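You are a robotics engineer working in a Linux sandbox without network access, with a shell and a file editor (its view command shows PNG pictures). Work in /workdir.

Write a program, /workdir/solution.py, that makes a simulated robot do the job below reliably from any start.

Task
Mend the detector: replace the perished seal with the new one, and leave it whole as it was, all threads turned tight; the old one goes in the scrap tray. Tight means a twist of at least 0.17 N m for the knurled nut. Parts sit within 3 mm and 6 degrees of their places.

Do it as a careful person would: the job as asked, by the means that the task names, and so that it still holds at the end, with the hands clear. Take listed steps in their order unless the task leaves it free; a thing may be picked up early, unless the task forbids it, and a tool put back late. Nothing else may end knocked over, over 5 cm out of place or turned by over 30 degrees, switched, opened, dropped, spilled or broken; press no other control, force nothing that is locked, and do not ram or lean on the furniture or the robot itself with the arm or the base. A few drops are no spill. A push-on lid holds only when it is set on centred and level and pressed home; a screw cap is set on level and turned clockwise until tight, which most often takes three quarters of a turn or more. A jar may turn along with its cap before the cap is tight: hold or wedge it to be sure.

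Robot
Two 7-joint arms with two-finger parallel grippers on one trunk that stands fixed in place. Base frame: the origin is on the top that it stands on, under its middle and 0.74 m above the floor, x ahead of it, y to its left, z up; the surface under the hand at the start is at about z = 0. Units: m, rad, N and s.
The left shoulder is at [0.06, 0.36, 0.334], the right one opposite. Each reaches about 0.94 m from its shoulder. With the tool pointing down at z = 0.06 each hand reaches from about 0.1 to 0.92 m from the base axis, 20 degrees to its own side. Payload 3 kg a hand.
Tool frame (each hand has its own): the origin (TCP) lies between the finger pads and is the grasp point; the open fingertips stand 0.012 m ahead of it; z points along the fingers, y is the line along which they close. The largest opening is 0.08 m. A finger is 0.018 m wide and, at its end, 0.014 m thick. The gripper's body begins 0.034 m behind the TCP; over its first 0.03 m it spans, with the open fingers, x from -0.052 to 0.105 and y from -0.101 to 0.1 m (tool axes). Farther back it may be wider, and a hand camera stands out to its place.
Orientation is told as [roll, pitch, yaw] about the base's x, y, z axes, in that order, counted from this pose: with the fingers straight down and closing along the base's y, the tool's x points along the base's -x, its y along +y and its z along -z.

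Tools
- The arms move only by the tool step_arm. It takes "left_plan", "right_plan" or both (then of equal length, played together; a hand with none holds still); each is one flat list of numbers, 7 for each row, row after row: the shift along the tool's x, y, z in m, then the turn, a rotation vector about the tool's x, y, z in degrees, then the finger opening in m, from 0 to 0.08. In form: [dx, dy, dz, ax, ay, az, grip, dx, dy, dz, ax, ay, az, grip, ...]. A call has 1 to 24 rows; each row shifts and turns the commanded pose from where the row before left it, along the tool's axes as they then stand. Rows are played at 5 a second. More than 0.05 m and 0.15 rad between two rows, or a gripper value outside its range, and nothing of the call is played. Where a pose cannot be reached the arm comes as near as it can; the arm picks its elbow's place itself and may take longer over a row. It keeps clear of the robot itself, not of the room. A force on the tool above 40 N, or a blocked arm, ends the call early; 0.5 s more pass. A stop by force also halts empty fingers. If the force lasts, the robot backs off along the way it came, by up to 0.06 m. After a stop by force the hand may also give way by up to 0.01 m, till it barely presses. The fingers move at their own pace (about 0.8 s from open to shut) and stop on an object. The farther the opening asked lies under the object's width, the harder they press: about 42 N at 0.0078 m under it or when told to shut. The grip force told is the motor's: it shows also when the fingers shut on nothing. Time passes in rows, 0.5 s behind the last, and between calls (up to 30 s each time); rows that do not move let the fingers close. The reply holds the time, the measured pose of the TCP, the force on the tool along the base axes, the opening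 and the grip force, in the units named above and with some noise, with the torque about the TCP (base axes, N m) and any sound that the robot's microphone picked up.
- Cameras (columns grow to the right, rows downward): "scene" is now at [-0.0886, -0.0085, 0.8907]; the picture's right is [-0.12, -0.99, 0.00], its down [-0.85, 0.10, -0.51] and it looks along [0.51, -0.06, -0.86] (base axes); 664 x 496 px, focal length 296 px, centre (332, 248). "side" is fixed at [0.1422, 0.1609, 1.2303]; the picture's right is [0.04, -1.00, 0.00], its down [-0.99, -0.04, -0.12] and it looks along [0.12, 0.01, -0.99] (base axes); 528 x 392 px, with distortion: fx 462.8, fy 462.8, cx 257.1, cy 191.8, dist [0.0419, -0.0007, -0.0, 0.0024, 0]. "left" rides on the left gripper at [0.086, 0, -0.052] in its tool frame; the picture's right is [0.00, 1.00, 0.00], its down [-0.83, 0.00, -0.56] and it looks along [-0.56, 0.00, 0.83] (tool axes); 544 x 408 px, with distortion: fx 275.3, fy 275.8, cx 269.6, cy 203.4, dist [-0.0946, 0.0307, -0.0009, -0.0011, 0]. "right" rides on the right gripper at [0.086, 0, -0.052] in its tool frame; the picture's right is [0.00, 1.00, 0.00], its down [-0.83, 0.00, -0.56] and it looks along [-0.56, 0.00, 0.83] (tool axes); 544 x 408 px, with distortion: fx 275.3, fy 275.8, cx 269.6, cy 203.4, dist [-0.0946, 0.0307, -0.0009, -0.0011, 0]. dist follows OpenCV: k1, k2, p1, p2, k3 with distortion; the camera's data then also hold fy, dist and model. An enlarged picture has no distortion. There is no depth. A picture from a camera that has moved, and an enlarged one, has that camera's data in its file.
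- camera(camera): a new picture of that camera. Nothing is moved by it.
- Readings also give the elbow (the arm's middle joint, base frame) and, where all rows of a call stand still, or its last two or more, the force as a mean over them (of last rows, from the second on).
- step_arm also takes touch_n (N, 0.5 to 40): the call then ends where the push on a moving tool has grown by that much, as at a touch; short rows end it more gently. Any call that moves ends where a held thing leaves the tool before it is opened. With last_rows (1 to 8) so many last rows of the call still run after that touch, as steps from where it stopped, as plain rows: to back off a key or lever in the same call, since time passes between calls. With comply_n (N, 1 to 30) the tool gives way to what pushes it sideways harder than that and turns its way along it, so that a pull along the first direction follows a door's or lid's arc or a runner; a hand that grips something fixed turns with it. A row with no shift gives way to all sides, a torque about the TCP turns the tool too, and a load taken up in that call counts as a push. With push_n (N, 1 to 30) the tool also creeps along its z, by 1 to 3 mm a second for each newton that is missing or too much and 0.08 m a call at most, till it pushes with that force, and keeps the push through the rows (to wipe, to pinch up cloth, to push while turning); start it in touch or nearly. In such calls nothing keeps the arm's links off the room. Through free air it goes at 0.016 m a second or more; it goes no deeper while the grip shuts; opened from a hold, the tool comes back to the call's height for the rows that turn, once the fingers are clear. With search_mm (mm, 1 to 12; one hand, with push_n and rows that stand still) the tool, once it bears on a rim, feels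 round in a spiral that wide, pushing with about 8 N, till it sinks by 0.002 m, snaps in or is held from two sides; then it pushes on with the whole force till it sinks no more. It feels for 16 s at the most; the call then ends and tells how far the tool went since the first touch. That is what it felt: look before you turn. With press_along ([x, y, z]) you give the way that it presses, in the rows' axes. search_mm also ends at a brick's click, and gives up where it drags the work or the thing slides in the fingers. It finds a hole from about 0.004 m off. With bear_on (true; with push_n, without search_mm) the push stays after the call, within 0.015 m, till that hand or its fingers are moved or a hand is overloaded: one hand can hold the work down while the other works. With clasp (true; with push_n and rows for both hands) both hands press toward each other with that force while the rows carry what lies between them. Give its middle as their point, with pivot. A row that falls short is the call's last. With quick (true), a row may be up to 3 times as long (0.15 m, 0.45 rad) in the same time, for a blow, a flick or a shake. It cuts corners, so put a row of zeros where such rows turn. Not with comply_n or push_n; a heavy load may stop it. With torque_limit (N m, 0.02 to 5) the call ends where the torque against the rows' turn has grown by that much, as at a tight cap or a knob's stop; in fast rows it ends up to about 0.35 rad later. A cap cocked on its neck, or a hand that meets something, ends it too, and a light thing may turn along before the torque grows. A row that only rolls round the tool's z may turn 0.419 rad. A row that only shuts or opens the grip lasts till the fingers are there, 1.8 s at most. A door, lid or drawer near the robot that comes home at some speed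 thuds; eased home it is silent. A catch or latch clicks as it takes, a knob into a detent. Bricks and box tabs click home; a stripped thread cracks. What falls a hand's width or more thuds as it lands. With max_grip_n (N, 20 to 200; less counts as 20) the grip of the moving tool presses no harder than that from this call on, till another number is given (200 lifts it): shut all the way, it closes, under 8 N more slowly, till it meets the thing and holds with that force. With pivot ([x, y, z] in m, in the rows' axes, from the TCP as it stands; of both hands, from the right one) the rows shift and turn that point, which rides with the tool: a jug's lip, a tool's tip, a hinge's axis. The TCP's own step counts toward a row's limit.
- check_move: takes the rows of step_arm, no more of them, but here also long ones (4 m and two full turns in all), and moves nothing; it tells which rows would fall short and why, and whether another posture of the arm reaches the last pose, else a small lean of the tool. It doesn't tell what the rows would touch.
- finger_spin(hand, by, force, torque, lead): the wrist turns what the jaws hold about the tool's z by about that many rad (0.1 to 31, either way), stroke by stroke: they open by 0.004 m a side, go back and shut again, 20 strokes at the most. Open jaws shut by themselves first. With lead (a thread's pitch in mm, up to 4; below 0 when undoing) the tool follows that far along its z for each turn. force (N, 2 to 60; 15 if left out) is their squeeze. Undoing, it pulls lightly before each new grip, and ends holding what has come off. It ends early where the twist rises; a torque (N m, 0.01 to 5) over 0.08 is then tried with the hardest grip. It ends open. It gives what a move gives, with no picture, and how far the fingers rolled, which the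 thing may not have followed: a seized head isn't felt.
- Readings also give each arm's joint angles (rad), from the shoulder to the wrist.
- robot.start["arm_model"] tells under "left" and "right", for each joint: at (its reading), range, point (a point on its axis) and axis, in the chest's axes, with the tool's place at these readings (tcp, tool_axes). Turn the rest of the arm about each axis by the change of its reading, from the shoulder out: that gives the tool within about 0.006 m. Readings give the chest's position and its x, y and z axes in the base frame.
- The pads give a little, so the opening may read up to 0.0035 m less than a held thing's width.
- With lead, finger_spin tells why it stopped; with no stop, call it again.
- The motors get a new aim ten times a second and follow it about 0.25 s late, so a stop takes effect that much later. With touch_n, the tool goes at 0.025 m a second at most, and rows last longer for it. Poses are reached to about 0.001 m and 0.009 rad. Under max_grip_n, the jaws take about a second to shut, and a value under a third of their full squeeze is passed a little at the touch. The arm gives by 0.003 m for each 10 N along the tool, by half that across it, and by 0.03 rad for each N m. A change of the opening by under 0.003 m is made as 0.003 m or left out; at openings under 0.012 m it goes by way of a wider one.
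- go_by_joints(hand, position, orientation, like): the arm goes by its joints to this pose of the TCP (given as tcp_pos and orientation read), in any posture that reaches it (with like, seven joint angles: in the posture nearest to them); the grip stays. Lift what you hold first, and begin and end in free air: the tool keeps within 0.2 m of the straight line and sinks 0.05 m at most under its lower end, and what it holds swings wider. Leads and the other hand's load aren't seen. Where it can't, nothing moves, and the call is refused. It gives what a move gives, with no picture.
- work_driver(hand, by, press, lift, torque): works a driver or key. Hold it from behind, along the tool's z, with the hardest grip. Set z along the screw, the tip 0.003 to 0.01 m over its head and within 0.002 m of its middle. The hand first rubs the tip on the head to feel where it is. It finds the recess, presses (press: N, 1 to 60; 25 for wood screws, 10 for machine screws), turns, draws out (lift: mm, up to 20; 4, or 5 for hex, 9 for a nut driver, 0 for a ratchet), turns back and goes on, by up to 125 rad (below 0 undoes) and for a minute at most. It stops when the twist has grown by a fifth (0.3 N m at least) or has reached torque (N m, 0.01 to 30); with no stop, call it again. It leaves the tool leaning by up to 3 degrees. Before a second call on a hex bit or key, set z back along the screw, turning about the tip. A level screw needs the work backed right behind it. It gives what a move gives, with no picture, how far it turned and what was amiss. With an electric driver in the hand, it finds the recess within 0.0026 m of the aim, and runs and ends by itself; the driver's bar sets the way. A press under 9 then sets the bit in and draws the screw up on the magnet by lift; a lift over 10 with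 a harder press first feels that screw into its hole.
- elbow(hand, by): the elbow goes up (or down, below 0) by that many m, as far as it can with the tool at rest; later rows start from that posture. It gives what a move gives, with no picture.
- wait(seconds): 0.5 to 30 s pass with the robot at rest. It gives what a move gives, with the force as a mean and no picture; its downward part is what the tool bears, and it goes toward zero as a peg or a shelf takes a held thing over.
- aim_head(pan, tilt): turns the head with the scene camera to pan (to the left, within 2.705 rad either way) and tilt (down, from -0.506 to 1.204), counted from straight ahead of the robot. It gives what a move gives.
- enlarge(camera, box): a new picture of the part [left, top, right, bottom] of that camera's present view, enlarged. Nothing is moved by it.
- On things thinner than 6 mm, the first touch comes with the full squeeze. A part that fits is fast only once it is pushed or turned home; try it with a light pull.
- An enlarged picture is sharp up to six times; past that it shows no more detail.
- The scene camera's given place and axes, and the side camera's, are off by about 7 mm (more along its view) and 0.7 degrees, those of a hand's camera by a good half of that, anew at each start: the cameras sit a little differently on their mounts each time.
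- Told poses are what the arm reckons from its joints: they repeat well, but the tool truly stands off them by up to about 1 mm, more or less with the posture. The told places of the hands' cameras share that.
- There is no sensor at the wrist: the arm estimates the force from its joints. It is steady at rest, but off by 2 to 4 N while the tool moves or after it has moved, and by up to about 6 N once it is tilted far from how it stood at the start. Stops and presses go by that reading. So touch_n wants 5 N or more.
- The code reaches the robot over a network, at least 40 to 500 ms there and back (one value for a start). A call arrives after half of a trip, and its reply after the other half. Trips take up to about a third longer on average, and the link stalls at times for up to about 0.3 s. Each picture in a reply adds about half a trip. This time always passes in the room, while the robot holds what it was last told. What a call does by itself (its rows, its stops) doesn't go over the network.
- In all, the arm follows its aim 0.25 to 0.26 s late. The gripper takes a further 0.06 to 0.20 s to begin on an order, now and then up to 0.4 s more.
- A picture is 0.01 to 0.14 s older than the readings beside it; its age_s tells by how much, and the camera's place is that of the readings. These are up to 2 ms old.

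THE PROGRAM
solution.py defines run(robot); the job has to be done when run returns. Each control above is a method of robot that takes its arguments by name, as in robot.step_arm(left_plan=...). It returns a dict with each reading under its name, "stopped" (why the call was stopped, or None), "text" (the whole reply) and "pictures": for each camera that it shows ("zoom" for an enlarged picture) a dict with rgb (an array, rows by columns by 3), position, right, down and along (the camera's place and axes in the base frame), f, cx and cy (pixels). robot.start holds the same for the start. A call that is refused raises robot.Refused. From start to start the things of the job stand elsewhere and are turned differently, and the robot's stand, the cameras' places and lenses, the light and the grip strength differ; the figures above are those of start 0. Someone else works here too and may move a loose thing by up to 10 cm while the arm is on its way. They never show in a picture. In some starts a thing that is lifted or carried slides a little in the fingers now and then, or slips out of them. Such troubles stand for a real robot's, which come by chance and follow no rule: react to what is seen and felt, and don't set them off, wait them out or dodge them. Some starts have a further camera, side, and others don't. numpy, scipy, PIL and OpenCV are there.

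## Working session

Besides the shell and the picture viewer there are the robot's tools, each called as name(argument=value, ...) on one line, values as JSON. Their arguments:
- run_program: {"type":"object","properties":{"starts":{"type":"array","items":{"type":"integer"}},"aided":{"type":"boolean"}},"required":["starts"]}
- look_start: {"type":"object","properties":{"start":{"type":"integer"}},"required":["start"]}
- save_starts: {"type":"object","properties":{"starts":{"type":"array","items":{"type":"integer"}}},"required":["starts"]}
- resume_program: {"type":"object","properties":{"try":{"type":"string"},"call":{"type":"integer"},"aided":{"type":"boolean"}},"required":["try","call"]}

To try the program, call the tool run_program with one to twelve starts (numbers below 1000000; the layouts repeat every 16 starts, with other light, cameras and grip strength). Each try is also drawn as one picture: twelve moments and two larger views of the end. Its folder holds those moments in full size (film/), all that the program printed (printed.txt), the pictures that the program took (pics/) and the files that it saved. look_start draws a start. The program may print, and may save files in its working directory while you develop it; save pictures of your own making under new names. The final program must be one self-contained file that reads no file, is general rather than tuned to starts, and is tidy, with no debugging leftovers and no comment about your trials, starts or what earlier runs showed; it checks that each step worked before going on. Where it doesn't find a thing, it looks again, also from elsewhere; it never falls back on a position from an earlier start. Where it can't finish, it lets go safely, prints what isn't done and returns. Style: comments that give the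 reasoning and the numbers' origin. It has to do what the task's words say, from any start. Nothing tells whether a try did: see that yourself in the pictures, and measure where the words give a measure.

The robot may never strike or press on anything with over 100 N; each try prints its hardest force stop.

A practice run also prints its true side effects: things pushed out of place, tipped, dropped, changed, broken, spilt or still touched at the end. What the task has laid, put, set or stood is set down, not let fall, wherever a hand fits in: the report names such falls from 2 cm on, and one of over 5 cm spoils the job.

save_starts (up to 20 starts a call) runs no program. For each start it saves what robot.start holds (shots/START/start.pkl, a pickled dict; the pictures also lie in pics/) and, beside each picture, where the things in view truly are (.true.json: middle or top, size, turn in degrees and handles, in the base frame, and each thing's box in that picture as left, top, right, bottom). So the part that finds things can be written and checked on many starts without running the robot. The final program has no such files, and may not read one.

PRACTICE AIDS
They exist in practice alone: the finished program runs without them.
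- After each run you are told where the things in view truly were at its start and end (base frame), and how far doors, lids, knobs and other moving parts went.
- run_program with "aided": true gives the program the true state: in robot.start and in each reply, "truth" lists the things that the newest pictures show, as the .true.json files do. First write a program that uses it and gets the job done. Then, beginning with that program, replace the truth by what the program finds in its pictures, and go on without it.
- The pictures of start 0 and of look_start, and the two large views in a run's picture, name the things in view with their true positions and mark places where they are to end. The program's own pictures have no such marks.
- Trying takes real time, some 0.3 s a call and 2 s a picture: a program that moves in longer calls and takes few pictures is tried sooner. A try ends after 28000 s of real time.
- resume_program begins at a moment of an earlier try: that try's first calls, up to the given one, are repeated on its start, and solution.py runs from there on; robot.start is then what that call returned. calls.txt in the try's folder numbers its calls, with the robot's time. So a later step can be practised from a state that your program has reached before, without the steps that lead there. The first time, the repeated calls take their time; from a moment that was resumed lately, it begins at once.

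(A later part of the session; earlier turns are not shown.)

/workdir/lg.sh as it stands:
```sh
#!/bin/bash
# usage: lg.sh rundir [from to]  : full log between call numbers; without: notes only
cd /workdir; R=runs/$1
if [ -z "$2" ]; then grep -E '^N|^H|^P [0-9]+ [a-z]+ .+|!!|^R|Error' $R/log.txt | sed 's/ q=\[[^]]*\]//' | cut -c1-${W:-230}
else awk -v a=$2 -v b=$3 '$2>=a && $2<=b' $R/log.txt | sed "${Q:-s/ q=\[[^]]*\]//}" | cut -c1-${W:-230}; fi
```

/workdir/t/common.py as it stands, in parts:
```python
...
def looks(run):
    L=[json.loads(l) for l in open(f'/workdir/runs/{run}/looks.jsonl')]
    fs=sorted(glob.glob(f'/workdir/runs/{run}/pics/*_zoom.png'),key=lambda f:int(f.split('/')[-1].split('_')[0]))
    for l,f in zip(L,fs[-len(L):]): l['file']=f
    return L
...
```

```bash
cd /workdir && W=330 ./lg.sh 034_start4 320 450 | grep -vE '^P|^c' | sed -e "s/{'by': 1.5, 'force': 30, 'torque': 0.25, 'lead': 1}//" | cut -c1-300 | awk 'NR<=75'
```

```text
m 320 t=700.9 5 [335.1 99.3 171.7] [0.0 0.2 90.1] F[2.6 -0.2 0.6] Mz=-0.08 w=41.9 gf=0.0 {'touch_n': 7}  
m 321 t=702.9 6 [334.9 99.1 171.2] [0.0 -0.2 135.1] F[0.8 0.5 1.6] Mz=-0.14 w=32.9 gf=0.1   
m 322 t=710.0 finger_spin [334.6 98.8 171.3] [0.0 -0.1 48.8] F[2.5 -2.3 -0.3] Mz=-0.10 w=38.2 gf=0.1   !! ['fingers rolled: 1.501', 'strokes: 2']
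m 323 t=712.9 11 [334.7 99.0 171.4] [0.3 -0.1 135.5] F[1.9 0.4 1.2] Mz=-0.15 w=33.1 gf=0.2   
m 324 t=720.3 finger_spin [334.9 99.0 171.2] [0.2 0.2 49.4] F[1.1 0.0 -1.4] Mz=-0.19 w=38.2 gf=0.1   !! ['fingers rolled: 1.501', 'strokes: 2']
m 325 t=723.3 11 [335.0 99.4 171.8] [-0.1 0.4 135.2] F[3.4 0.3 1.9] Mz=-0.22 w=33.1 gf=0.0   
m 326 t=731.0 finger_spin [335.3 99.6 171.6] [-0.2 0.0 49.1] F[-0.1 0.8 2.0] Mz=-0.20 w=38.0 gf=0.0   !! ['fingers rolled: 1.501', 'strokes: 2']
m 327 t=733.9 11 [334.9 99.0 171.3] [0.2 -0.1 135.0] F[1.1 0.2 -1.1] Mz=-0.22 w=32.9 gf=0.0   
m 328 t=749.8 finger_spin [335.1 98.5 171.5] [-0.1 0.1 115.3] F[0.9 -0.8 1.1] Mz=-0.15 w=37.7 gf=0.0  !! the twist at the wrist rose to the torque asked for !! ['fingers rolled: 1.065', 'strokes: 2']
N 328 t=749.8 STEP second nut tight
m 329 t=751.0 2 [335.0 98.8 214.6] [-0.1 0.1 115.3] F[2.4 0.4 -2.7] Mz=-0.34 w=32.7 gf=0.1   
m 330 t=752.5 4 [334.4 181.5 214.8] [0.3 0.2 89.9] F[3.7 0.6 1.0] Mz=-0.18 w=32.7 gf=0.0   
N 331 t=752.5 sits knurled nut [-0.27    0.8113  0.    ] 0 0.675 1
m 332 t=754.4 1 [334.3 181.2 214.9] [0.2 0.1 90.2] F[4.0 0.2 0.9] Mz=-0.20 w=41.6 gf=0.0   
m 333 t=755.6 2 [334.6 181.5 195.7] [-0.3 0.1 90.2] F[3.0 -0.1 -0.5] Mz=-0.14 w=41.6 gf=0.0   
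m 334 t=756.6 1 [334.8 181.4 194.5] [-0.3 0.1 90.2] F[2.5 -0.5 -0.2] Mz=-0.14 w=41.6 gf=0.1   
m 335 t=758.4 5 [335.0 180.8 171.5] [0.2 0.1 90.1] F[0.8 1.2 1.5] Mz=-0.22 w=41.6 gf=0.0 {'touch_n': 7}  
m 336 t=760.3 6 [334.9 180.7 171.6] [0.1 0.0 135.1] F[2.2 -0.2 0.7] Mz=-0.18 w=32.7 gf=0.2   
m 337 t=767.7 finger_spin [334.7 180.8 171.6] [0.1 -0.2 49.0] F[1.2 1.5 0.4] Mz=-0.17 w=37.7 gf=0.1   !! ['fingers rolled: 1.501', 'strokes: 2']
m 338 t=770.6 11 [335.0 181.1 171.2] [0.0 0.1 135.2] F[2.4 1.0 1.1] Mz=-0.21 w=32.9 gf=0.1   
m 339 t=779.2 finger_spin [334.9 181.1 171.0] [0.0 0.0 49.1] F[2.2 0.4 0.6] Mz=-0.20 w=37.7 gf=0.1   !! ['fingers rolled: 1.501', 'strokes: 2']
m 340 t=782.3 11 [335.0 181.2 171.4] [0.1 0.1 135.1] F[0.3 -0.3 0.6] Mz=-0.17 w=32.9 gf=0.1   
m 341 t=798.2 finger_spin [334.9 181.3 171.3] [0.1 -0.1 92.2] F[1.6 -1.0 -0.6] Mz=-0.22 w=37.7 gf=0.1  !! the twist at the wrist rose to the torque asked for !! ['fingers rolled: 0.489', 'strokes: 2']
m 342 t=799.8 4 [335.2 180.9 171.8] [-0.1 -0.1 120.4] F[1.0 0.6 1.2] Mz=-0.18 w=32.7 gf=0.1   
m 343 t=804.0 16 [335.0 181.5 171.4] [0.0 -0.2 60.6] F[1.5 -0.6 0.7] Mz=0.03 w=24.2 gf=37.2   
m 344 t=805.6 1 [335.0 181.5 171.4] [0.0 -0.2 59.9] F[0.8 -0.6 0.1] Mz=-0.23 w=33.1 gf=0.1   
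m 345 t=808.4 10 [335.1 181.1 171.4] [0.0 0.0 135.0] F[1.5 -1.0 1.2] Mz=-0.23 w=33.1 gf=0.1   
m 346 t=820.3 finger_spin [334.8 181.3 171.0] [0.0 -0.1 134.0] F[2.7 -2.2 0.7] Mz=-0.20 w=37.7 gf=0.1  !! the twist at the wrist rose to the torque asked for !! ['fingers rolled: 0.017', 'strokes: 2']
N 346 t=820.3 tight 0.017
m 347 t=821.5 2 [334.7 181.1 215.1] [0.0 -0.1 134.0] F[1.9 -0.9 -0.1] Mz=-0.25 w=32.7 gf=0.1   
N 348 t=821.5 sits knurled nut [-0.8911  0.4822  0.    ] 0 0.8206 1
N 348 t=821.5 STEP first nut tight
m 349 t=823.9 6 [334.9 98.7 215.3] [-0.1 0.2 89.9] F[3.0 1.3 0.4] Mz=-0.17 w=32.7 gf=0.1   
N 350 t=823.9 sits knurled nut [0.2245 0.0092 0.    ] 0 0.6125 1
m 351 t=825.8 1 [335.0 98.6 215.3] [-0.1 -0.2 90.2] F[1.8 0.7 -0.5] Mz=-0.17 w=41.6 gf=0.2   
m 352 t=826.9 2 [334.2 99.0 195.3] [0.0 -0.1 90.2] F[2.4 0.2 2.1] Mz=-0.08 w=41.6 gf=0.0   
m 353 t=828.7 5 [335.1 98.6 171.2] [0.0 -0.1 90.2] F[1.7 -0.2 1.6] Mz=-0.16 w=41.6 gf=0.0 {'touch_n': 7}  
m 354 t=830.6 6 [334.4 99.3 171.6] [-0.1 0.0 135.3] F[0.6 0.7 0.5] Mz=-0.17 w=32.7 gf=0.1   
m 355 t=843.9 finger_spin [334.7 99.2 171.3] [0.0 0.1 115.7] F[0.4 -0.7 0.6] Mz=-0.33 w=37.7 gf=0.0  !! the twist at the wrist rose to the torque asked for !! ['fingers rolled: 0.297', 'strokes: 2']
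m 356 t=844.9 1 [334.3 99.5 171.3] [0.0 0.1 120.4] F[1.5 -1.6 -1.9] Mz=-0.26 w=32.7 gf=0.0   
m 357 t=849.1 16 [334.8 99.2 171.1] [0.0 -0.1 60.0] F[0.9 0.6 0.0] Mz=-0.27 w=23.7 gf=36.3   
m 358 t=850.2 1 [334.8 99.2 171.1] [0.0 -0.1 59.9] F[0.9 0.8 0.2] Mz=-0.26 w=33.6 gf=0.0   
m 359 t=853.0 10 [334.9 99.0 172.1] [-0.1 0.1 135.4] F[3.3 -1.4 0.3] Mz=-0.20 w=33.6 gf=0.0   
m 360 t=866.3 finger_spin [334.7 99.3 171.8] [0.0 0.1 115.8] F[2.6 1.4 2.1] Mz=-0.33 w=37.7 gf=0.0  !! the twist at the wrist rose to the torque asked for !! ['fingers rolled: 0.297', 'strokes: 2']
N 360 t=866.3 tight 0.297
m 361 t=867.8 1 [334.7 99.4 171.8] [0.0 0.1 119.9] F[2.7 -1.7 1.6] Mz=-0.16 w=32.7 gf=0.0   
m 362 t=872.0 16 [334.9 99.4 171.6] [-0.1 -0.1 60.3] F[2.3 0.3 0.7] Mz=-0.11 w=23.7 gf=37.1   
m 363 t=873.6 1 [334.9 99.4 171.6] [-0.1 0.0 60.1] F[2.4 0.4 0.7] Mz=-0.14 w=32.7 gf=0.1   
m 364 t=876.4 10 [334.9 98.9 171.4] [-0.1 0.1 135.2] F[1.2 0.8 -0.1] Mz=-0.20 w=32.7 gf=0.2   
m 365 t=890.0 finger_spin [334.8 99.0 171.2] [0.0 0.0 114.6] F[0.3 0.9 0.7] Mz=-0.24 w=37.7 gf=0.0  !! the twist at the wrist rose to the torque asked for !! ['fingers rolled: 0.279', 'strokes: 2']
N 365 t=890.0 tight 0.279
m 366 t=891.5 1 [334.8 99.1 171.2] [-0.1 0.0 120.1] F[2.5 -1.3 0.6] Mz=-0.12 w=32.9 gf=0.2   
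m 367 t=895.8 16 [334.9 99.3 171.1] [-0.1 -0.1 60.1] F[3.3 -0.8 -0.5] Mz=-0.26 w=23.7 gf=37.4   
m 368 t=897.0 1 [334.9 99.3 171.1] [-0.1 -0.1 60.0] F[3.4 -1.3 -0.4] Mz=-0.33 w=32.7 gf=0.0   
m 369 t=899.8 10 [334.5 99.3 172.0] [-0.1 0.0 135.2] F[2.3 -0.1 0.6] Mz=-0.32 w=32.7 gf=0.0   
m 370 t=913.1 finger_spin [334.6 99.4 171.8] [-0.1 -0.1 114.7] F[3.0 0.1 1.1] Mz=-0.08 w=37.7 gf=0.1  !! the twist at the wrist rose to the torque asked for !! ['fingers rolled: 0.314', 'strokes: 2']
N 370 t=913.1 tight 0.314
N 370 t=913.1 TROUBLE a nut does not stay tight
m 372 t=916.1 9 [334.3 99.5 215.0] [-0.1 -0.1 114.7] F[2.3 0.0 -0.4] Mz=-0.36 w=32.7 gf=0.0 {'touch_n': 15}  
m 373 t=917.7 4 [334.3 99.8 359.9] [-0.1 -0.2 114.7] F[1.2 0.2 0.2] Mz=-0.35 w=32.7 gf=0.0   
m 374 t=919.3 go_by_joints [349.5 -50.2 360.2] [-0.2 -0.1 92.1] F[0.7 0.1 -0.6] Mz=-0.27 w=32.7 gf=0.0   
N 374 t=919.3 STEP first nut tight
m 375 t=920.9 4 [335.8 99.7 360.1] [0.4 0.2 89.8] F[2.5 -2.0 3.8] Mz=-0.07 w=32.7 gf=0.0   
m 376 t=922.6 5 [335.0 99.0 214.7] [0.0 0.2 89.8] F[-0.6 -0.5 2.3] Mz=-0.13 w=32.7 gf=0.0   
N 377 t=922.6 sits knurled nut [-0.322  -0.0791  0.    ] 0 0.75 1
m 378 t=924.5 1 [335.0 98.9 214.9] [0.0 0.1 89.8] F[-0.5 -0.4 2.4] Mz=-0.12 w=41.6 gf=0.1   
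m 379 t=925.7 2 [334.7 99.1 194.6] [0.0 0.2 89.8] F[1.6 -0.7 1.4] Mz=-0.21 w=41.6 gf=0.0   
m 380 t=927.4 5 [334.7 99.0 171.0] [0.0 0.1 89.8] F[3.4 -0.6 3.5] Mz=-0.11 w=41.6 gf=0.1 {'touch_n': 7}  
m 381 t=929.4 6 [335.2 99.1 171.5] [0.0 -0.3 135.2] F[1.8 -0.1 1.2] Mz=-0.01 w=32.7 gf=0.0   
m 382 t=943.0 finger_spin [334.8 99.3 171.1] [0.0 -0.4 115.1] F[-0.1 -0.3 2.1] Mz=-0.24 w=37.7 gf=0.1  !! the twist at the wrist rose to the torque asked for !! ['fingers rolled: 0.279', 'strokes: 2']
m 383 t=944.5 1 [334.8 99.5 171.2] [0.2 0.1 120.1] F[1.4 -1.3 -0.2] Mz=-0.12 w=32.7 gf=0.1   
m 384 t=948.8 16 [335.0 99.0 171.1] [0.0 0.0 60.3] F[0.6 -0.8 0.8] Mz=-0.25 w=23.7 gf=36.6   
m 385 t=950.0 1 [335.0 99.0 171.1] [0.0 0.0 60.2] F[0.6 -0.9 0.5] Mz=-0.25 w=32.7 gf=0.0   
m 386 t=952.8 10 [334.7 98.6 171.6] [-0.1 0.1 135.1] F[1.7 -0.7 -0.1] Mz=-0.17 w=32.7 gf=0.0   
m 387 t=966.1 finger_spin [334.9 99.4 171.7] [0.0 0.0 114.6] F[0.5 -0.3 0.9] Mz=-0.20 w=37.7 gf=0.1  !! the twist at the wrist rose to the torque asked for !! ['fingers rolled: 0.314', 'strokes: 2']
```

```bash
cd /workdir && cat > t/t9.py <<'E'
import json,sys
for run in sys.argv[1:]:
    L=[json.loads(l) for l in open(f'/workdir/runs/{run}/looks.jsonl')]
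    print(run)
    for l in L:
        if l['n']>270 and l['truth']:
            print(l['n'],[(t['centre'][1],t['centre'][2],t['yaw'],t['tilt']) for t in l['truth'] if t['name'] in('knurled nut',)])
E
python3 t/t9.py 034_start4 034_start0 034_start9; python3 - <<'E'
import json
L=[json.loads(l) for l in open(f'/workdir/runs/034_start4/looks.jsonl')]
print([t for t in L[-2]['truth'] if t['name']=='knurled nut'])
E
W=330 ./lg.sh 034_start0 523 600 | grep -vE '^P|^c' | sed -e "s/{'by': 1.5, 'force': 30, 'torque': 0.25, 'lead': 1}//" | grep -E 'finger_spin|w=2[34]|^N' | cut -c1-230 | head -50
```

```text
034_start4
284 [(0.181, 0.163, -67.0, 0), (0.115, 0.008, -8.0, 0)]
288 [(0.181, 0.163, -67.0, 0), (0.115, 0.008, -8.0, 0)]
290 [(0.181, 0.163, -67.0, 0), (0.115, 0.008, -8.0, 0)]
296 [(0.181, 0.163, -67.0, 0), (0.115, 0.008, -8.0, 0)]
300 [(0.181, 0.163, -67.0, 0), (0.099, 0.207, 109.0, 0)]
317 [(0.181, 0.163, -67.0, 0), (0.099, 0.164, -16.0, 0)]
331 [(0.181, 0.163, -67.0, 0), (0.099, 0.163, 41.0, 0)]
348 [(0.181, 0.163, 60.0, 0), (0.099, 0.163, 41.0, 0)]
350 [(0.181, 0.163, 60.0, 0), (0.099, 0.163, 41.0, 0)]
371 [(0.181, 0.163, 60.0, 0), (0.099, 0.163, 41.0, 0)]
377 [(0.181, 0.163, 60.0, 0), (0.099, 0.163, 41.0, 0)]
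402 [(0.181, 0.163, 60.0, 0), (0.099, 0.163, 40.0, 0)]
408 [(0.181, 0.163, 60.0, 0), (0.099, 0.163, 40.0, 0)]
431 [(0.181, 0.163, 60.0, 0), (0.099, 0.163, 39.0, 0)]
437 [(0.181, 0.163, 60.0, 0), (0.099, 0.163, 39.0, 0)]
449 [(0.181, 0.163, 60.0, 0), (0.099, 0.163, 39.0, 0)]
451 [(0.181, 0.163, 60.0, 0), (0.099, 0.163, 39.0, 0)]
034_start0
271 [(0.181, 0.207, 121.0, 0), (0.09, 0.008, 82.0, 0)]
288 [(0.181, 0.164, 21.0, 0), (0.09, 0.008, 82.0, 0)]
292 [(0.181, 0.164, 21.0, 0), (0.09, 0.008, 82.0, 0)]
294 [(0.181, 0.164, 21.0, 0), (0.09, 0.008, 82.0, 0)]
301 [(0.181, 0.164, 21.0, 0), (0.09, 0.008, 81.0, 0)]
305 [(0.181, 0.164, 21.0, 0), (0.099, 0.206, 77.0, 0)]
322 [(0.181, 0.164, 21.0, 0), (0.099, 0.164, -50.0, 0)]
337 [(0.181, 0.164, 21.0, 0), (0.099, 0.163, 7.0, 0)]
386 [(0.181, 0.163, 93.0, 0), (0.099, 0.163, 8.0, 0)]
392 [(0.181, 0.163, 93.0, 0), (0.099, 0.163, 8.0, 0)]
413 [(0.181, 0.163, 91.0, 0), (0.099, 0.163, 8.0, 0)]
415 [(0.181, 0.163, 91.0, 0), (0.099, 0.163, 8.0, 0)]
446 [(0.181, 0.163, 91.0, 0), (0.099, 0.163, 7.0, 0)]
452 [(0.181, 0.163, 91.0, 0), (0.099, 0.163, 7.0, 0)]
477 [(0.181, 0.163, 92.0, 0), (0.099, 0.163, 6.0, 0)]
483 [(0.181, 0.163, 92.0, 0), (0.099, 0.163, 6.0, 0)]
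520 [(0.181, 0.163, 92.0, 0), (0.099, 0.163, 5.0, 0)]
526 [(0.181, 0.163, 92.0, 0), (0.099, 0.163, 5.0, 0)]
599 [(0.181, 0.163, 92.0, 0), (0.099, 0.163, 4.0, 0)]
034_start9
272 [(0.102, 0.008, 84.0, 0), (0.091, 0.008, 83.0, 0)]
278 [(0.102, 0.008, 84.0, 0), (0.091, 0.008, 83.0, 0)]
283 [(0.18, 0.206, 56.0, 0), (0.091, 0.008, 83.0, 0)]
300 [(0.181, 0.164, -60.0, 0), (0.091, 0.008, 83.0, 0)]
304 [(0.181, 0.164, -60.0, 0), (0.091, 0.008, 83.0, 0)]
306 [(0.181, 0.164, -60.0, 0), (0.091, 0.008, 83.0, 0)]
313 [(0.181, 0.164, -60.0, 0), (0.09, 0.008, 83.0, 0)]
317 [(0.181, 0.164, -60.0, 0), (0.099, 0.207, 89.0, 0)]
334 [(0.181, 0.164, -60.0, 0), (0.099, 0.164, -40.0, 0)]
348 [(0.181, 0.164, -60.0, 0), (0.099, 0.163, 12.0, 0)]
364 [(0.181, 0.163, 50.0, 0), (0.099, 0.163, 12.0, 0)]
366 [(0.181, 0.163, 50.0, 0), (0.099, 0.163, 12.0, 0)]
387 [(0.181, 0.163, 50.0, 0), (0.099, 0.163, 12.0, 0)]
393 [(0.181, 0.163, 50.0, 0), (0.099, 0.163, 12.0, 0)]
417 [(0.181, 0.163, 50.0, 0), (0.099, 0.163, 11.0, 0)]
423 [(0.181, 0.163, 50.0, 0), (0.099, 0.163, 11.0, 0)]
448 [(0.181, 0.163, 50.0, 0), (0.099, 0.163, 10.0, 0)]
454 [(0.181, 0.163, 50.0, 0), (0.099, 0.163, 10.0, 0)]
477 [(0.181, 0.163, 50.0, 0), (0.099, 0.163, 10.0, 0)]
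[{'name': 'knurled nut', 'centre': [0.335, 0.181, 0.163], 'size': [0.025, 0.025, 0.016], 'yaw': 60.0, 'tilt': 0, 'foot_top_z': [0.155, 0.171]}, {'name': 'knurled nut', 'centre': [0.335, 0.099, 0.163], 'size': [0.025, 0.025, 0.016], 'yaw': 39.0, 'tilt': 0, 'foot_top_z': [0.155, 0.171]}]
N 523 t=1581.9 STEP first nut tight
N 526 t=1585.7 sits knurled nut [-0.1506 -0.7346  0.    ] 0 0.625 1
m 531 t=1600.0 finger_spin [335.3 100.3 170.9] [0.0 -0.2 49.4] F[0.0 0.2 0.1] Mz=-0.04 w=37.8 gf=0.1   !! ['fingers rolled: 1.501', 'strokes: 2']
m 533 t=1611.2 finger_spin [334.4 99.4 171.4] [0.0 -0.2 49.1] F[0.2 1.1 0.6] Mz=-0.08 w=37.8 gf=0.1   !! ['fingers rolled: 1.501', 'strokes: 2']
m 535 t=1630.7 finger_spin [334.4 99.4 171.1] [0.0 0.3 50.6] F[0.8 1.4 0.9] Mz=-0.11 w=37.8 gf=0.0   !! ['fingers rolled: 1.501', 'strokes: 3']
m 537 t=1642.0 finger_spin [334.1 99.0 171.4] [-0.3 0.0 49.0] F[0.7 0.8 -0.2] Mz=-0.15 w=37.8 gf=0.1   !! ['fingers rolled: 1.501', 'strokes: 2']
m 539 t=1653.8 finger_spin [334.4 99.4 171.0] [0.0 -0.2 49.1] F[0.5 0.4 0.5] Mz=-0.09 w=37.8 gf=0.0   !! ['fingers rolled: 1.501', 'strokes: 2']
m 541 t=1681.1 finger_spin [334.3 99.3 171.1] [0.0 0.0 48.5] F[1.7 1.3 -0.3] Mz=-0.08 w=37.8 gf=0.0  !! the twist at the wrist rose to the torque asked for !! ['fingers rolled: 1.361', 'strokes: 4']
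m 543 t=1687.7 16 [334.3 99.3 171.3] [0.0 0.0 60.1] F[0.5 0.1 0.6] Mz=0.03 w=24.0 gf=42.0   
m 546 t=1708.3 finger_spin [334.7 99.7 171.1] [-0.1 0.0 42.8] F[0.1 0.8 -1.8] Mz=0.01 w=38.1 gf=0.1   !! ['fingers rolled: 1.501', 'strokes: 3']
m 548 t=1720.1 finger_spin [334.3 99.4 170.9] [0.0 -0.2 49.0] F[0.9 2.4 0.7] Mz=-0.07 w=37.8 gf=0.0   !! ['fingers rolled: 1.501', 'strokes: 2']
m 550 t=1747.4 finger_spin [333.9 99.1 171.4] [-0.2 0.2 40.8] F[0.3 0.8 0.3] Mz=-0.01 w=38.1 gf=0.1   !! ['fingers rolled: 1.501', 'strokes: 4']
m 552 t=1765.7 finger_spin [334.3 99.2 171.2] [0.0 0.1 80.5] F[0.1 1.4 0.6] Mz=0.06 w=37.8 gf=0.0   !! ['fingers rolled: 1.501', 'strokes: 2']
m 554 t=1776.7 finger_spin [334.7 99.8 170.9] [0.0 0.0 49.1] F[-0.3 1.0 -0.1] Mz=0.10 w=37.8 gf=0.0   !! ['fingers rolled: 1.501', 'strokes: 2']
m 556 t=1788.9 finger_spin [334.4 99.5 171.0] [0.0 0.0 49.3] F[1.9 -0.4 -0.9] Mz=-0.19 w=37.8 gf=0.1   !! ['fingers rolled: 1.501', 'strokes: 2']
m 558 t=1805.5 finger_spin [334.2 99.8 171.7] [-0.1 -0.1 107.1] F[0.3 1.5 0.2] Mz=-0.19 w=37.8 gf=0.0  !! the twist at the wrist rose to the torque asked for !! ['fingers rolled: 0.506', 'strokes: 2']
N 558 t=1805.5 tight 9.506
m 560 t=1810.5 16 [334.4 99.4 171.5] [0.0 -0.1 60.2] F[0.9 0.7 0.6] Mz=0.03 w=24.0 gf=42.1   
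m 563 t=1823.3 finger_spin [334.6 99.8 171.3] [0.0 0.2 49.2] F[1.3 1.5 0.7] Mz=-0.14 w=37.8 gf=0.1   !! ['fingers rolled: 1.501', 'strokes: 2']
m 565 t=1834.6 finger_spin [334.5 99.6 171.1] [0.1 0.2 49.4] F[0.2 2.2 0.6] Mz=-0.01 w=37.8 gf=0.1   !! ['fingers rolled: 1.501', 'strokes: 2']
m 567 t=1846.6 finger_spin [334.4 99.5 171.7] [-0.2 0.0 48.9] F[0.7 1.7 0.2] Mz=-0.07 w=37.8 gf=0.0   !! ['fingers rolled: 1.501', 'strokes: 2']
m 569 t=1866.6 finger_spin [334.5 99.6 171.2] [-0.1 0.0 80.7] F[-0.2 0.3 1.2] Mz=0.04 w=37.8 gf=0.1   !! ['fingers rolled: 1.501', 'strokes: 2']
m 571 t=1885.0 finger_spin [334.3 99.5 171.2] [-0.1 -0.1 43.2] F[1.2 1.1 -0.5] Mz=-0.10 w=38.1 gf=0.0   !! ['fingers rolled: 1.501', 'strokes: 3']
m 573 t=1897.2 finger_spin [334.3 99.4 171.1] [0.0 0.1 49.2] F[1.4 2.1 0.8] Mz=0.01 w=37.8 gf=0.0   !! ['fingers rolled: 1.501', 'strokes: 2']
m 575 t=1917.5 finger_spin [334.3 99.8 171.4] [-0.1 0.0 80.8] F[-0.1 1.3 -0.5] Mz=-0.01 w=37.8 gf=0.1   !! ['fingers rolled: 1.501', 'strokes: 2']
m 577 t=1928.4 finger_spin [334.9 99.8 171.3] [0.0 -0.1 49.4] F[1.7 2.1 0.6] Mz=-0.05 w=37.8 gf=0.1   !! ['fingers rolled: 1.501', 'strokes: 2']
m 579 t=1940.3 finger_spin [333.8 100.1 171.4] [0.0 0.1 48.9] F[0.8 1.9 0.8] Mz=-0.12 w=37.8 gf=0.0   !! ['fingers rolled: 1.501', 'strokes: 2']
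m 581 t=1951.4 finger_spin [333.7 98.5 170.9] [0.0 0.2 49.2] F[0.6 2.2 1.1] Mz=0.01 w=37.8 gf=0.0   !! ['fingers rolled: 1.501', 'strokes: 2']
m 583 t=1971.3 finger_spin [334.5 99.3 171.5] [0.0 -0.1 80.6] F[0.5 2.1 0.0] Mz=-0.17 w=37.8 gf=0.0   !! ['fingers rolled: 1.501', 'strokes: 2']
m 585 t=1982.7 finger_spin [334.3 99.0 171.1] [0.0 0.0 48.9] F[1.9 2.0 0.4] Mz=-0.02 w=37.8 gf=0.1   !! ['fingers rolled: 1.501', 'strokes: 2']
m 587 t=2010.3 finger_spin [334.1 99.2 171.0] [-0.1 -0.1 46.7] F[0.4 1.3 -0.8] Mz=-0.17 w=37.8 gf=0.1  !! the twist at the wrist rose to the torque asked for !! ['fingers rolled: 1.361', 'strokes: 4']
N 587 t=2010.3 tight 19.36
m 589 t=2017.0 16 [334.3 99.5 171.1] [-0.1 0.0 60.2] F[1.0 1.1 0.6] Mz=0.19 w=24.0 gf=41.7   
m 592 t=2029.2 finger_spin [334.3 99.0 171.2] [0.0 0.1 48.9] F[0.4 1.0 0.4] Mz=-0.07 w=37.8 gf=0.1   !! ['fingers rolled: 1.501', 'strokes: 2']
m 594 t=2040.4 finger_spin [334.5 99.1 171.3] [0.0 0.1 49.4] F[0.9 1.6 0.9] Mz=0.06 w=37.8 gf=0.1   !! ['fingers rolled: 1.501', 'strokes: 2']
m 596 t=2051.9 finger_spin [334.5 99.2 171.2] [0.0 -0.1 48.8] F[0.7 1.0 -0.3] Mz=0.04 w=37.8 gf=0.0   !! ['fingers rolled: 1.501', 'strokes: 2']
m 598 t=2068.5 finger_spin [334.1 99.5 172.4] [0.0 -0.1 105.9] F[1.3 3.1 0.2] Mz=-0.14 w=37.8 gf=0.0  !! the twist at the wrist rose to the torque asked for !! ['fingers rolled: 0.367', 'strokes: 2']
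N 598 t=2068.5 tight 4.867
N 598 t=2068.5 TROUBLE a nut does not stay tight
```

```bash
cd /workdir && for s in 5 11 10; do echo == $s; ./lg.sh 034_start$s | grep -vE 'sits|STEP (fi|fe|se)' | tail -42 | head -30 | cut -c1-200; done
```

```text
== 5
H 150 sight tube [0.5 -0.2 -0.3] tilt 0 w 49.5
N 150 t=306.2 depth sight tube 0.008448 0.6022
N 152 t=311.3 above sight tube 0.0002
P 156 right tube[510 89 40] gasket[510 89 82]
N 156 t=314.7 close sight tube [0.5099 0.0897 0.    ] (([0.5095 0.0891 0.    ] 0 0.8996))
N 156 t=314.7 STEP perished seal into the scrap tray
N 161 t=319.2 sideways [0.3423 0.1302 0.0552] -52.07
P 176 right tube[511 89 40] old[238 -79 210]t29
H 176 perished seal [-4.9 0.0 8.1] tilt 29 w 36.2
P 178 right old[237 -80 115]t29
H 178 perished seal [-4.8 -0.5 8.3] tilt 29 w 36.2
N 178 t=351.7 tray [ 0.238 -0.08   0.   ] (([ 0.2389 -0.0812  0.    ] 50.81 0.918))
P 184 right old[240 -82 10]
N 184 t=359.2 in tray (([ 0.24  -0.082  0.004] 0.9479 1))
N 186 t=365.1 STEP new seal on
P 190 right gasket[512 89 82]
N 190 t=367.7 moved? vent head [ 0.5353 -0.0847  0.    ] [ 0.5753 -0.0527  0.    ] 0.5835564 0
N 192 t=370.0 close new seal [0.2049 0.0979 0.    ] (([0.2005 0.0959 0.    ] 0 0.9913))
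P 199 right seal[201 97 6]
H 199 seal [-0.9 0.4 0.6] tilt 0 w 38.0
N 199 t=376.8 depth new seal 0.3364 0.6233
m 200 t=377.8 7 [200.6 96.0 18.6] [-0.3 -0.2 42.9] F[0.9 -0.6 0.2] Mz=-0.03 w=38.2 gf=2.4 {'touch_n': 15} !! stopped in row 1 (right hand): the held thing left the tool; the commanded pose is now the 
N 200 t=377.8 TROUBLE a part has slipped out of the fingers
P 201 right seal[201 97 10]
H 201 seal [-0.9 0.5 0.1] tilt 0 w 38.2
N 207 t=393.4 STEP new seal on
P 211 right seal[201 96 6]
N 211 t=397.4 moved? vent head [ 0.5353 -0.0847  0.    ] [ 0.5753 -0.0567  0.    ] 0.57770795 0
N 213 t=399.7 close new seal [0.2005 0.0959 0.    ] (([0.2003 0.096  0.    ] 0 0.9826))
H 219 seal [-0.4 -0.2 0.0] tilt 0 w 38.7
== 11
H 142 sight tube [0.2 0.8 0.1] tilt 0 w 49.7
N 142 t=343.1 depth sight tube -0.09031 0.7162
P 148 right tube[159 91 190] gasket[159 90 232]
H 148 sight tube [-0.0 1.1 0.7] tilt 0 w 49.7
N 148 t=352.0 park sight tube [0.1605 0.0902 0.0745] 92.41
P 150 right tube[160 90 79] gasket[160 90 121]
H 150 sight tube [0.2 0.4 1.2] tilt 0 w 49.7
N 150 t=354.7 depth sight tube 0.7623 0.871
N 152 t=360.7 above sight tube -0.0002
P 156 right tube[160 90 40] gasket[160 90 82]
N 156 t=365.0 close sight tube [0.1605 0.0902 0.    ] (([0.1604 0.0904 0.    ] 0 0.9294))
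N 156 t=365.0 STEP perished seal into the scrap tray
N 161 t=370.5 sideways [0.293  0.1808 0.0552] -51.92
m 168 t=395.1 18 [292.8 180.8 116.7] [0.1 73.8 -51.9] F[2.6 -0.4 2.8] Mz=0.18 w=36.4 gf=3.7 {'touch_n': 15} !! stopped in row 14 (right hand): the held thing left the tool; the commanded pose is now t
P 173 right old[302 -195 211]t29
H 173 perished seal [-3.6 -0.2 7.8] tilt 29 w 36.4
P 175 right old[302 -195 116]t29
H 175 perished seal [-2.9 0.3 8.2] tilt 29 w 36.4
N 175 t=406.0 tray [ 0.302 -0.196  0.   ] (([ 0.3017 -0.1986  0.    ] 121.9 1))
P 181 right old[302 -199 10]
N 181 t=415.4 in tray (([ 0.3017 -0.1994  0.004 ] 0.8333 1))
N 183 t=423.0 STEP new seal on
N 189 t=429.6 close new seal [0.3129 0.0034 0.    ] (([0.3099 0.     0.    ] 0 0.8309))
P 195 right seal[309 2 6]
H 195 seal [-1.8 1.6 0.5] tilt 0 w 37.4
N 195 t=437.0 depth new seal 1.4 0.7496
P 201 right seal[286 192 126]
H 201 seal [-1.2 0.9 0.4] tilt 0 w 37.4
N 201 t=449.2 depth new seal 1.594 0.7134
P 207 right seal[285 191 59]t12
== 10
P 2 scene float[335 140 73] seal[436 147 6] tube[335 140 94] head[335 140 164]y-90 nut[335 181 163] nut[335 99 163] old[335 140 48] tray[394 -249 4]y-51
P 3 scene gasket[335 140 135]
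P 12 right tray[394 -249 11]y-51
N 21 t=21.1 calib [-3.2587 -4.2419  4.7234  5.1389 -4.1596 -1.7003] [0.336  0.1385 0.    ] 89.91 0.4064
N 21 t=21.1 found new seal [0.4377 0.1451 0.    ] 0
N 21 t=21.1 found scrap tray [ 0.406 -0.244  0.   ] -52.5
N 42 t=60.0 felt [335.6827 140.0747   0.    ] 81.96 89.9
P 64 right gasket[335 140 136] nut[335 99 169] tray[394 -249 11]y-51
H 64 knurled nut [0.1 0.4 0.1] tilt 0 w 23.8
N 64 t=145.9 depth knurled nut 0.01858 0.4399
N 66 t=150.1 TROUBLE the knurled nut has slipped
P 67 right gasket[335 140 135] nut[318 107 171]t111
H 67 knurled nut [-18.5 3.8 35.1] tilt 111 w 24.4
m 68 t=151.5 1 [335.0 99.5 214.5] [-0.1 0.4 144.9] F[-0.9 1.4 -2.4] Mz=-0.10 w=42.0 gf=0.1   !! ['heard: thud']
N 77 t=164.6 TROUBLE a nut is no longer on its stud
P 78 right gasket[335 140 136] nut[184 265 8]t180
m 86 t=176.6 6 [335.3 99.4 167.4] [0.2 0.1 89.2] F[-2.1 1.1 0.7] Mz=0.15 w=18.8 gf=0.2  !! stopped in row 4 (right hand): the force on the tool passed its limit at 40 N (the readings are from after th
N 86 t=176.6 TROUBLE stopped in row 4 (right hand): the force on the tool passed its limit at 40 N (the readings are from after the stop); the commanded pose is now the measured one
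m 95 t=187.6 6 [337.0 98.9 167.4] [-0.1 0.1 89.1] F[-1.7 0.2 2.4] Mz=0.12 w=19.0 gf=1.0  !! stopped in row 4 (right hand): the force on the tool passed its limit at 40 N (the readings are from after t
N 95 t=187.6 TROUBLE stopped in row 4 (right hand): the force on the tool passed its limit at 40 N (the readings are from after the stop); the commanded pose is now the measured one
```

```bash
cd /workdir && ./lg.sh 034_start10 60 90 | cut -c1-200; echo; ./lg.sh 034_start5 196 232 | cut -c1-170; echo;  ./lg.sh 034_start11 195 210 | cut -c1-170; for s in 0 2 4 6 7 8 9 12 14; do grep -E '^H [0-9]+ seal' runs/034_start$s/log.txt | tr '\n' ' '; echo; done
```

```text
m 60 t=139.2 24 [336.0 98.9 177.3] [0.2 0.0 34.5] F[-1.7 1.0 -1.9] Mz=0.04 w=33.0 gf=0.1   
m 61 t=140.1 1 [335.8 99.0 177.1] [0.2 0.1 35.0] F[-1.3 1.2 -2.3] Mz=0.02 w=33.0 gf=0.1   
m 62 t=143.6 12 [336.2 98.9 177.7] [-0.1 0.1 34.7] F[-1.9 2.3 -2.1] Mz=0.08 w=33.3 gf=0.2   
m 63 t=145.9 6 [335.1 99.4 177.6] [-0.1 0.4 145.1] F[-1.6 0.3 -1.5] Mz=0.02 w=23.8 gf=22.6   
P 64 right gasket[335 140 136] nut[335 99 169] tray[394 -249 11]y-51
H 64 knurled nut [0.1 0.4 0.1] tilt 0 w 23.8
N 64 t=145.9 depth knurled nut 0.01858 0.4399
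m 65 t=148.2 7 [335.1 99.4 189.9] [-0.1 0.4 144.9] F[-1.7 1.3 -1.7] Mz=-0.04 w=23.8 gf=22.1 {'touch_n': 8}  
m 66 t=150.1 6 [335.0 99.6 214.7] [-0.1 0.4 144.9] F[-0.8 1.4 -2.4] Mz=-0.07 w=24.4 gf=0.0 {'touch_n': 15}  
N 66 t=150.1 TROUBLE the knurled nut has slipped
P 67 right gasket[335 140 135] nut[318 107 171]t111
H 67 knurled nut [-18.5 3.8 35.1] tilt 111 w 24.4
m 68 t=151.5 1 [335.0 99.5 214.5] [-0.1 0.4 144.9] F[-0.9 1.4 -2.4] Mz=-0.10 w=42.0 gf=0.1   !! ['heard: thud']
m 69 t=152.3 1 [335.0 99.5 214.5] [-0.1 0.4 144.9] F[-0.8 1.4 -2.4] Mz=-0.10 w=42.0 gf=0.2 {'touch_n': 15}  
m 70 t=153.8 4 [334.4 98.5 360.6] [-0.1 0.4 144.9] F[-1.0 0.7 -1.1] Mz=-0.08 w=42.0 gf=0.0   
m 71 t=155.6 go_by_joints [349.9 -50.3 359.9] [0.0 0.1 91.9] F[-1.1 -0.2 -1.9] Mz=0.04 w=42.0 gf=0.1   
N 71 t=155.6 STEP first nut off
m 72 t=157.2 4 [335.6 100.2 359.9] [0.1 -0.2 90.2] F[-0.6 -0.5 -1.9] Mz=0.05 w=42.0 gf=0.1   
m 73 t=158.9 5 [335.9 99.7 215.4] [0.1 -0.1 89.7] F[0.0 2.0 -1.3] Mz=0.09 w=42.0 gf=0.1   
m 74 t=160.0 2 [335.4 98.7 195.3] [0.1 -0.1 89.7] F[-0.9 0.8 -0.7] Mz=0.08 w=42.0 gf=0.0   
m 75 t=161.5 4 [335.5 99.2 177.5] [0.1 -0.1 89.7] F[-0.4 1.5 -2.1] Mz=0.23 w=42.0 gf=0.0 {'touch_n': 7}  
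m 76 t=163.6 7 [336.3 99.2 177.8] [0.1 -0.2 35.0] F[-1.6 1.4 -0.4] Mz=0.01 w=32.8 gf=0.1   
m 77 t=164.6 1 [336.3 99.2 177.7] [0.1 -0.2 35.2] F[-1.7 1.4 -0.4] Mz=0.03 w=18.8 gf=0.2   
N 77 t=164.6 TROUBLE a nut is no longer on its stud
P 78 right gasket[335 140 136] nut[184 265 8]t180
m 79 t=167.2 8 [336.2 99.2 215.3] [0.1 -0.2 35.2] F[-0.5 0.5 -2.4] Mz=-0.13 w=18.8 gf=0.0 {'touch_n': 15}  
m 80 t=168.7 4 [335.8 99.2 360.6] [0.1 -0.3 35.2] F[-1.0 0.4 -1.8] Mz=-0.17 w=18.8 gf=0.0   
m 81 t=171.3 go_by_joints [349.7 -50.3 359.8] [-0.1 -0.3 91.9] F[-1.3 0.7 -1.0] Mz=0.03 w=18.8 gf=0.1   
N 81 t=171.3 STEP first nut off
m 83 t=173.1 4 [335.8 99.3 358.8] [0.1 0.5 88.8] F[-0.8 1.1 -0.7] Mz=-0.04 w=18.8 gf=0.0   
m 84 t=174.8 5 [335.8 99.2 224.7] [0.2 0.2 89.2] F[-1.0 -0.3 -1.9] Mz=0.10 w=18.8 gf=0.0   
P 85 right 
m 86 t=176.6 6 [335.3 99.4 167.4] [0.2 0.1 89.2] F[-2.1 1.1 0.7] Mz=0.15 w=18.8 gf=0.2  !! stopped in row 4 (right hand): the force on the tool passed its limit at 40 N (the readings are from after th
N 86 t=176.6 TROUBLE stopped in row 4 (right hand): the force on the tool passed its limit at 40 N (the readings are from after the stop); the commanded pose is now the measured one
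P 87 right 
m 88 t=179.5 10 [335.1 99.1 214.6] [0.2 0.1 89.2] F[-1.9 1.2 -2.0] Mz=-0.09 w=18.8 gf=0.0 {'touch_n': 15}  
m 89 t=181.0 4 [335.2 98.9 360.1] [0.2 0.1 89.2] F[-0.1 0.3 -0.7] Mz=0.04 w=18.8 gf=0.0   
m 90 t=182.5 go_by_joints [350.5 -50.1 359.7] [0.1 -0.2 91.8] F[-1.7 1.7 -2.8] Mz=-0.09 w=18.8 gf=0.0   
N 90 t=182.5 STEP first nut off

m 196 t=373.6 1 [201.0 96.0 31.6] [0.1 0.1 43.0] F[0.3 -1.9 1.3] Mz=0.01 w=72.2 gf=0.1   
m 197 t=375.0 4 [200.6 95.9 14.2] [-0.3 -0.2 42.9] F[1.6 -1.8 1.3] Mz=-0.03 w=72.2 gf=0.1 {'touch_n': 7}  
m 198 t=376.8 1 [200.5 96.1 15.1] [-0.3 -0.2 42.9] F[1.5 -1.1 1.3] Mz=-0.05 w=38.0 gf=2.1   
P 199 right seal[201 97 6]
H 199 seal [-0.9 0.4 0.6] tilt 0 w 38.0
N 199 t=376.8 depth new seal 0.3364 0.6233
m 200 t=377.8 7 [200.6 96.0 18.6] [-0.3 -0.2 42.9] F[0.9 -0.6 0.2] Mz=-0.03 w=38.2 gf=2.4 {'touch_n': 15} !! stopped in row 1 (right hand): the held thing left the tool; 
N 200 t=377.8 TROUBLE a part has slipped out of the fingers
P 201 right seal[201 97 10]
H 201 seal [-0.9 0.5 0.1] tilt 0 w 38.2
m 202 t=379.0 2 [200.6 95.9 15.4] [-0.3 -0.2 42.9] F[1.3 -1.2 1.2] Mz=0.00 w=38.2 gf=3.0 {'touch_n': 7}  
m 203 t=380.2 1 [200.6 95.8 15.3] [-0.3 -0.2 42.9] F[1.2 -1.0 1.5] Mz=0.00 w=72.2 gf=0.1   
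m 204 t=385.6 24 [200.8 96.0 135.3] [-0.3 -0.2 42.9] F[2.5 -1.1 0.1] Mz=-0.17 w=72.2 gf=0.0 {'touch_n': 15}  
m 205 t=389.5 16 [200.5 95.9 215.1] [-0.3 -0.2 42.9] F[0.8 -0.3 0.3] Mz=-0.19 w=72.2 gf=0.0 {'touch_n': 15}  
m 206 t=390.9 4 [199.8 95.8 360.1] [-0.2 -0.3 42.9] F[0.6 -0.1 -1.1] Mz=0.05 w=72.2 gf=0.0   
m 207 t=393.4 go_by_joints [349.6 -50.2 360.1] [0.0 -0.1 92.0] F[0.4 -0.3 0.9] Mz=0.06 w=72.2 gf=0.1   
N 207 t=393.4 STEP new seal on
m 209 t=395.6 7 [200.8 96.3 359.3] [-0.4 0.0 42.4] F[2.4 -0.7 1.0] Mz=-0.11 w=72.2 gf=0.0   
m 210 t=397.4 5 [200.4 95.7 224.5] [-0.2 -0.1 42.8] F[1.1 0.5 0.1] Mz=-0.11 w=72.2 gf=0.0   
P 211 right seal[201 96 6]
N 211 t=397.4 moved? vent head [ 0.5353 -0.0847  0.    ] [ 0.5753 -0.0567  0.    ] 0.57770795 0
m 212 t=399.7 6 [200.6 96.2 56.5] [-0.2 0.0 42.8] F[0.9 -1.5 0.3] Mz=-0.09 w=72.2 gf=0.1   
P 213 right 
N 213 t=399.7 close new seal [0.2005 0.0959 0.    ] (([0.2003 0.096  0.    ] 0 0.9826))
m 215 t=400.9 1 [200.6 96.1 56.6] [0.2 0.3 42.8] F[0.9 -1.3 0.7] Mz=-0.14 w=72.2 gf=0.0   
m 216 t=401.9 2 [200.1 96.0 32.5] [0.1 0.4 42.8] F[0.4 -0.5 1.1] Mz=-0.06 w=72.2 gf=0.1   
m 217 t=403.4 4 [200.7 95.9 14.4] [-0.2 0.0 43.2] F[0.4 -1.4 1.4] Mz=-0.02 w=72.2 gf=0.1 {'touch_n': 7}  
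m 218 t=404.6 1 [200.6 95.9 14.5] [-0.2 0.0 43.2] F[0.5 -1.5 1.8] Mz=-0.02 w=38.7 gf=2.4   
P 219 right 
H 219 seal [-0.4 -0.2 0.0] tilt 0 w 38.7
N 219 t=404.6 depth new seal 0.296 0.6974
m 220 t=407.1 8 [199.9 95.7 49.5] [-0.2 0.0 43.2] F[0.6 -0.9 -0.2] Mz=0.14 w=38.7 gf=2.2 {'touch_n': 15}  
m 221 t=408.7 5 [199.8 95.0 214.8] [-0.2 -0.1 43.2] F[1.8 -1.1 -0.7] Mz=0.08 w=38.7 gf=2.5   
m 222 t=410.5 5 [335.0 139.6 215.1] [0.2 0.0 51.9] F[-0.3 0.1 1.2] Mz=-0.14 w=38.7 gf=2.1   
m 223 t=411.5 2 [334.8 139.5 195.0] [0.0 0.0 51.9] F[0.8 -0.9 1.6] Mz=0.03 w=38.7 gf=2.8   
m 224 t=414.8 13 [335.1 139.7 134.9] [0.0 -0.1 51.8] F[0.4 0.2 2.4] Mz=-0.17 w=38.7 gf=2.2 {'touch_n': 7}  
P 225 right seal[335 140 124]
H 225 seal [-0.2 0.3 2.4] tilt 0 w 38.7
N 225 t=414.8 depth new seal 2.588 0.6468
m 226 t=419.0 17 [335.1 139.4 84.6] [0.0 -0.1 51.8] F[1.3 -2.4 2.1] Mz=0.22 w=51.7 gf=45.4 {'touch_n': 7}  
m 227 t=421.6 10 [335.1 140.5 73.1] [0.0 -0.3 51.9] F[1.9 1.1 5.3] Mz=-0.02 w=51.5 gf=44.6 {'touch_n': 7}  
m 228 t=423.6 1 [335.1 140.5 73.1] [0.0 -0.3 51.8] F[1.0 -1.6 2.4] Mz=-0.03 w=60.5 gf=0.1   
m 229 t=425.8 8 [334.9 139.4 213.1] [0.1 0.1 51.8] F[-0.6 -1.2 -0.9] Mz=-0.23 w=60.5 gf=0.1   
m 230 t=426.7 1 [335.0 139.4 215.0] [0.1 0.2 51.8] F[0.0 -0.1 -0.3] Mz=-0.18 w=60.5 gf=0.1   
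P 231 right seal[334 139 59]t12
N 231 t=426.7 sits new seal [5.1476 7.5696 0.    ] 0 0.4059 0.38
N 231 t=426.7 TROUBLE the new seal does not lie on its seat
P 232 right 

P 195 right seal[309 2 6]
H 195 seal [-1.8 1.6 0.5] tilt 0 w 37.4
N 195 t=437.0 depth new seal 1.4 0.7496
m 196 t=440.0 7 [309.9 -0.0 49.0] [-0.3 0.2 70.3] F[0.4 0.7 -1.0] Mz=-0.02 w=37.4 gf=3.2 {'touch_n': 15}  
m 197 t=442.3 5 [309.8 -0.7 214.9] [-0.4 0.1 70.2] F[0.3 1.2 -1.1] Mz=-0.03 w=37.4 gf=3.1   
m 198 t=444.6 7 [285.1 190.3 214.8] [0.0 0.0 52.1] F[0.4 1.8 -0.1] Mz=0.00 w=37.4 gf=2.9   
m 199 t=445.9 2 [286.1 190.7 194.9] [0.1 -0.1 52.2] F[-0.9 0.7 1.6] Mz=0.06 w=37.4 gf=2.8   
m 200 t=449.2 12 [286.0 190.5 134.9] [0.1 -0.1 52.2] F[0.8 -0.1 1.2] Mz=0.05 w=37.4 gf=2.8 {'touch_n': 7}  
P 201 right seal[286 192 126]
H 201 seal [-1.2 0.9 0.4] tilt 0 w 37.4
N 201 t=449.2 depth new seal 1.594 0.7134
m 202 t=454.2 17 [285.1 190.0 85.3] [0.1 -0.1 52.2] F[-0.6 1.9 -0.2] Mz=0.04 w=52.5 gf=39.7 {'touch_n': 7}  
m 203 t=457.1 10 [285.7 190.1 72.4] [0.1 0.0 52.2] F[-0.5 0.1 2.6] Mz=-0.03 w=52.5 gf=40.5 {'touch_n': 7}  
m 204 t=458.5 1 [285.6 190.4 71.5] [0.2 0.0 52.2] F[-0.4 0.6 0.5] Mz=-0.02 w=59.5 gf=0.1   
m 205 t=461.0 8 [285.4 190.5 215.5] [0.1 -0.1 52.2] F[0.8 1.7 -1.4] Mz=0.06 w=59.5 gf=0.1   
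m 206 t=462.2 1 [285.3 190.2 215.1] [0.2 0.0 52.2] F[-0.4 1.1 -0.8] Mz=0.03 w=59.5 gf=0.1   
P 207 right seal[285 191 59]t12
N 207 t=462.2 sits new seal [1.8313 3.2062 0.    ] 0 0.4015 0.6921
N 207 t=462.2 TROUBLE the new seal does not lie on its seat
P 208 right 
m 209 t=465.2 4 [284.1 190.1 359.3] [0.2 -0.1 52.2] F[-1.0 2.3 0.6] Mz=0.07 w=59.5 gf=0.0   
m 210 t=469.0 go_by_joints [350.2 -50.0 360.3] [0.1 0.1 91.9] F[-0.2 1.9 0.8] Mz=0.03 w=59.5 gf=0.1   
N 210 t=469.0 STEP new seal on
H 196 seal [0.7 -0.1 -0.2] tilt 0 w 36.6 H 202 seal [-0.2 -0.7 -0.3] tilt 0 w 36.6 
H 196 seal [-0.4 0.3 1.2] tilt 0 w 38.4 H 203 seal [-0.9 -0.0 1.2] tilt 0 w 38.4 
H 191 seal [0.3 0.3 0.9] tilt 0 w 37.3 H 197 seal [0.1 -0.4 0.4] tilt 0 w 37.3 
H 195 seal [0.2 1.1 0.2] tilt 0 w 36.5 H 202 seal [-0.2 0.2 4.1] tilt 0 w 36.5 
H 195 seal [0.1 -0.3 0.6] tilt 0 w 38.5 H 201 seal [-0.1 -0.1 0.8] tilt 0 w 38.5 
H 197 seal [0.2 -0.4 0.2] tilt 0 w 36.7 H 203 seal [0.5 -0.2 0.6] tilt 0 w 36.7 
H 194 seal [0.6 0.8 -0.1] tilt 0 w 36.7 H 201 seal [1.4 0.3 0.5] tilt 0 w 36.7 
H 192 seal [1.3 0.1 0.2] tilt 0 w 36.7 H 198 seal [1.7 0.2 0.3] tilt 0 w 36.7 
H 197 seal [-0.0 -0.1 0.3] tilt 0 w 37.6 H 203 seal [-0.7 0.0 0.4] tilt 0 w 37.6 
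```

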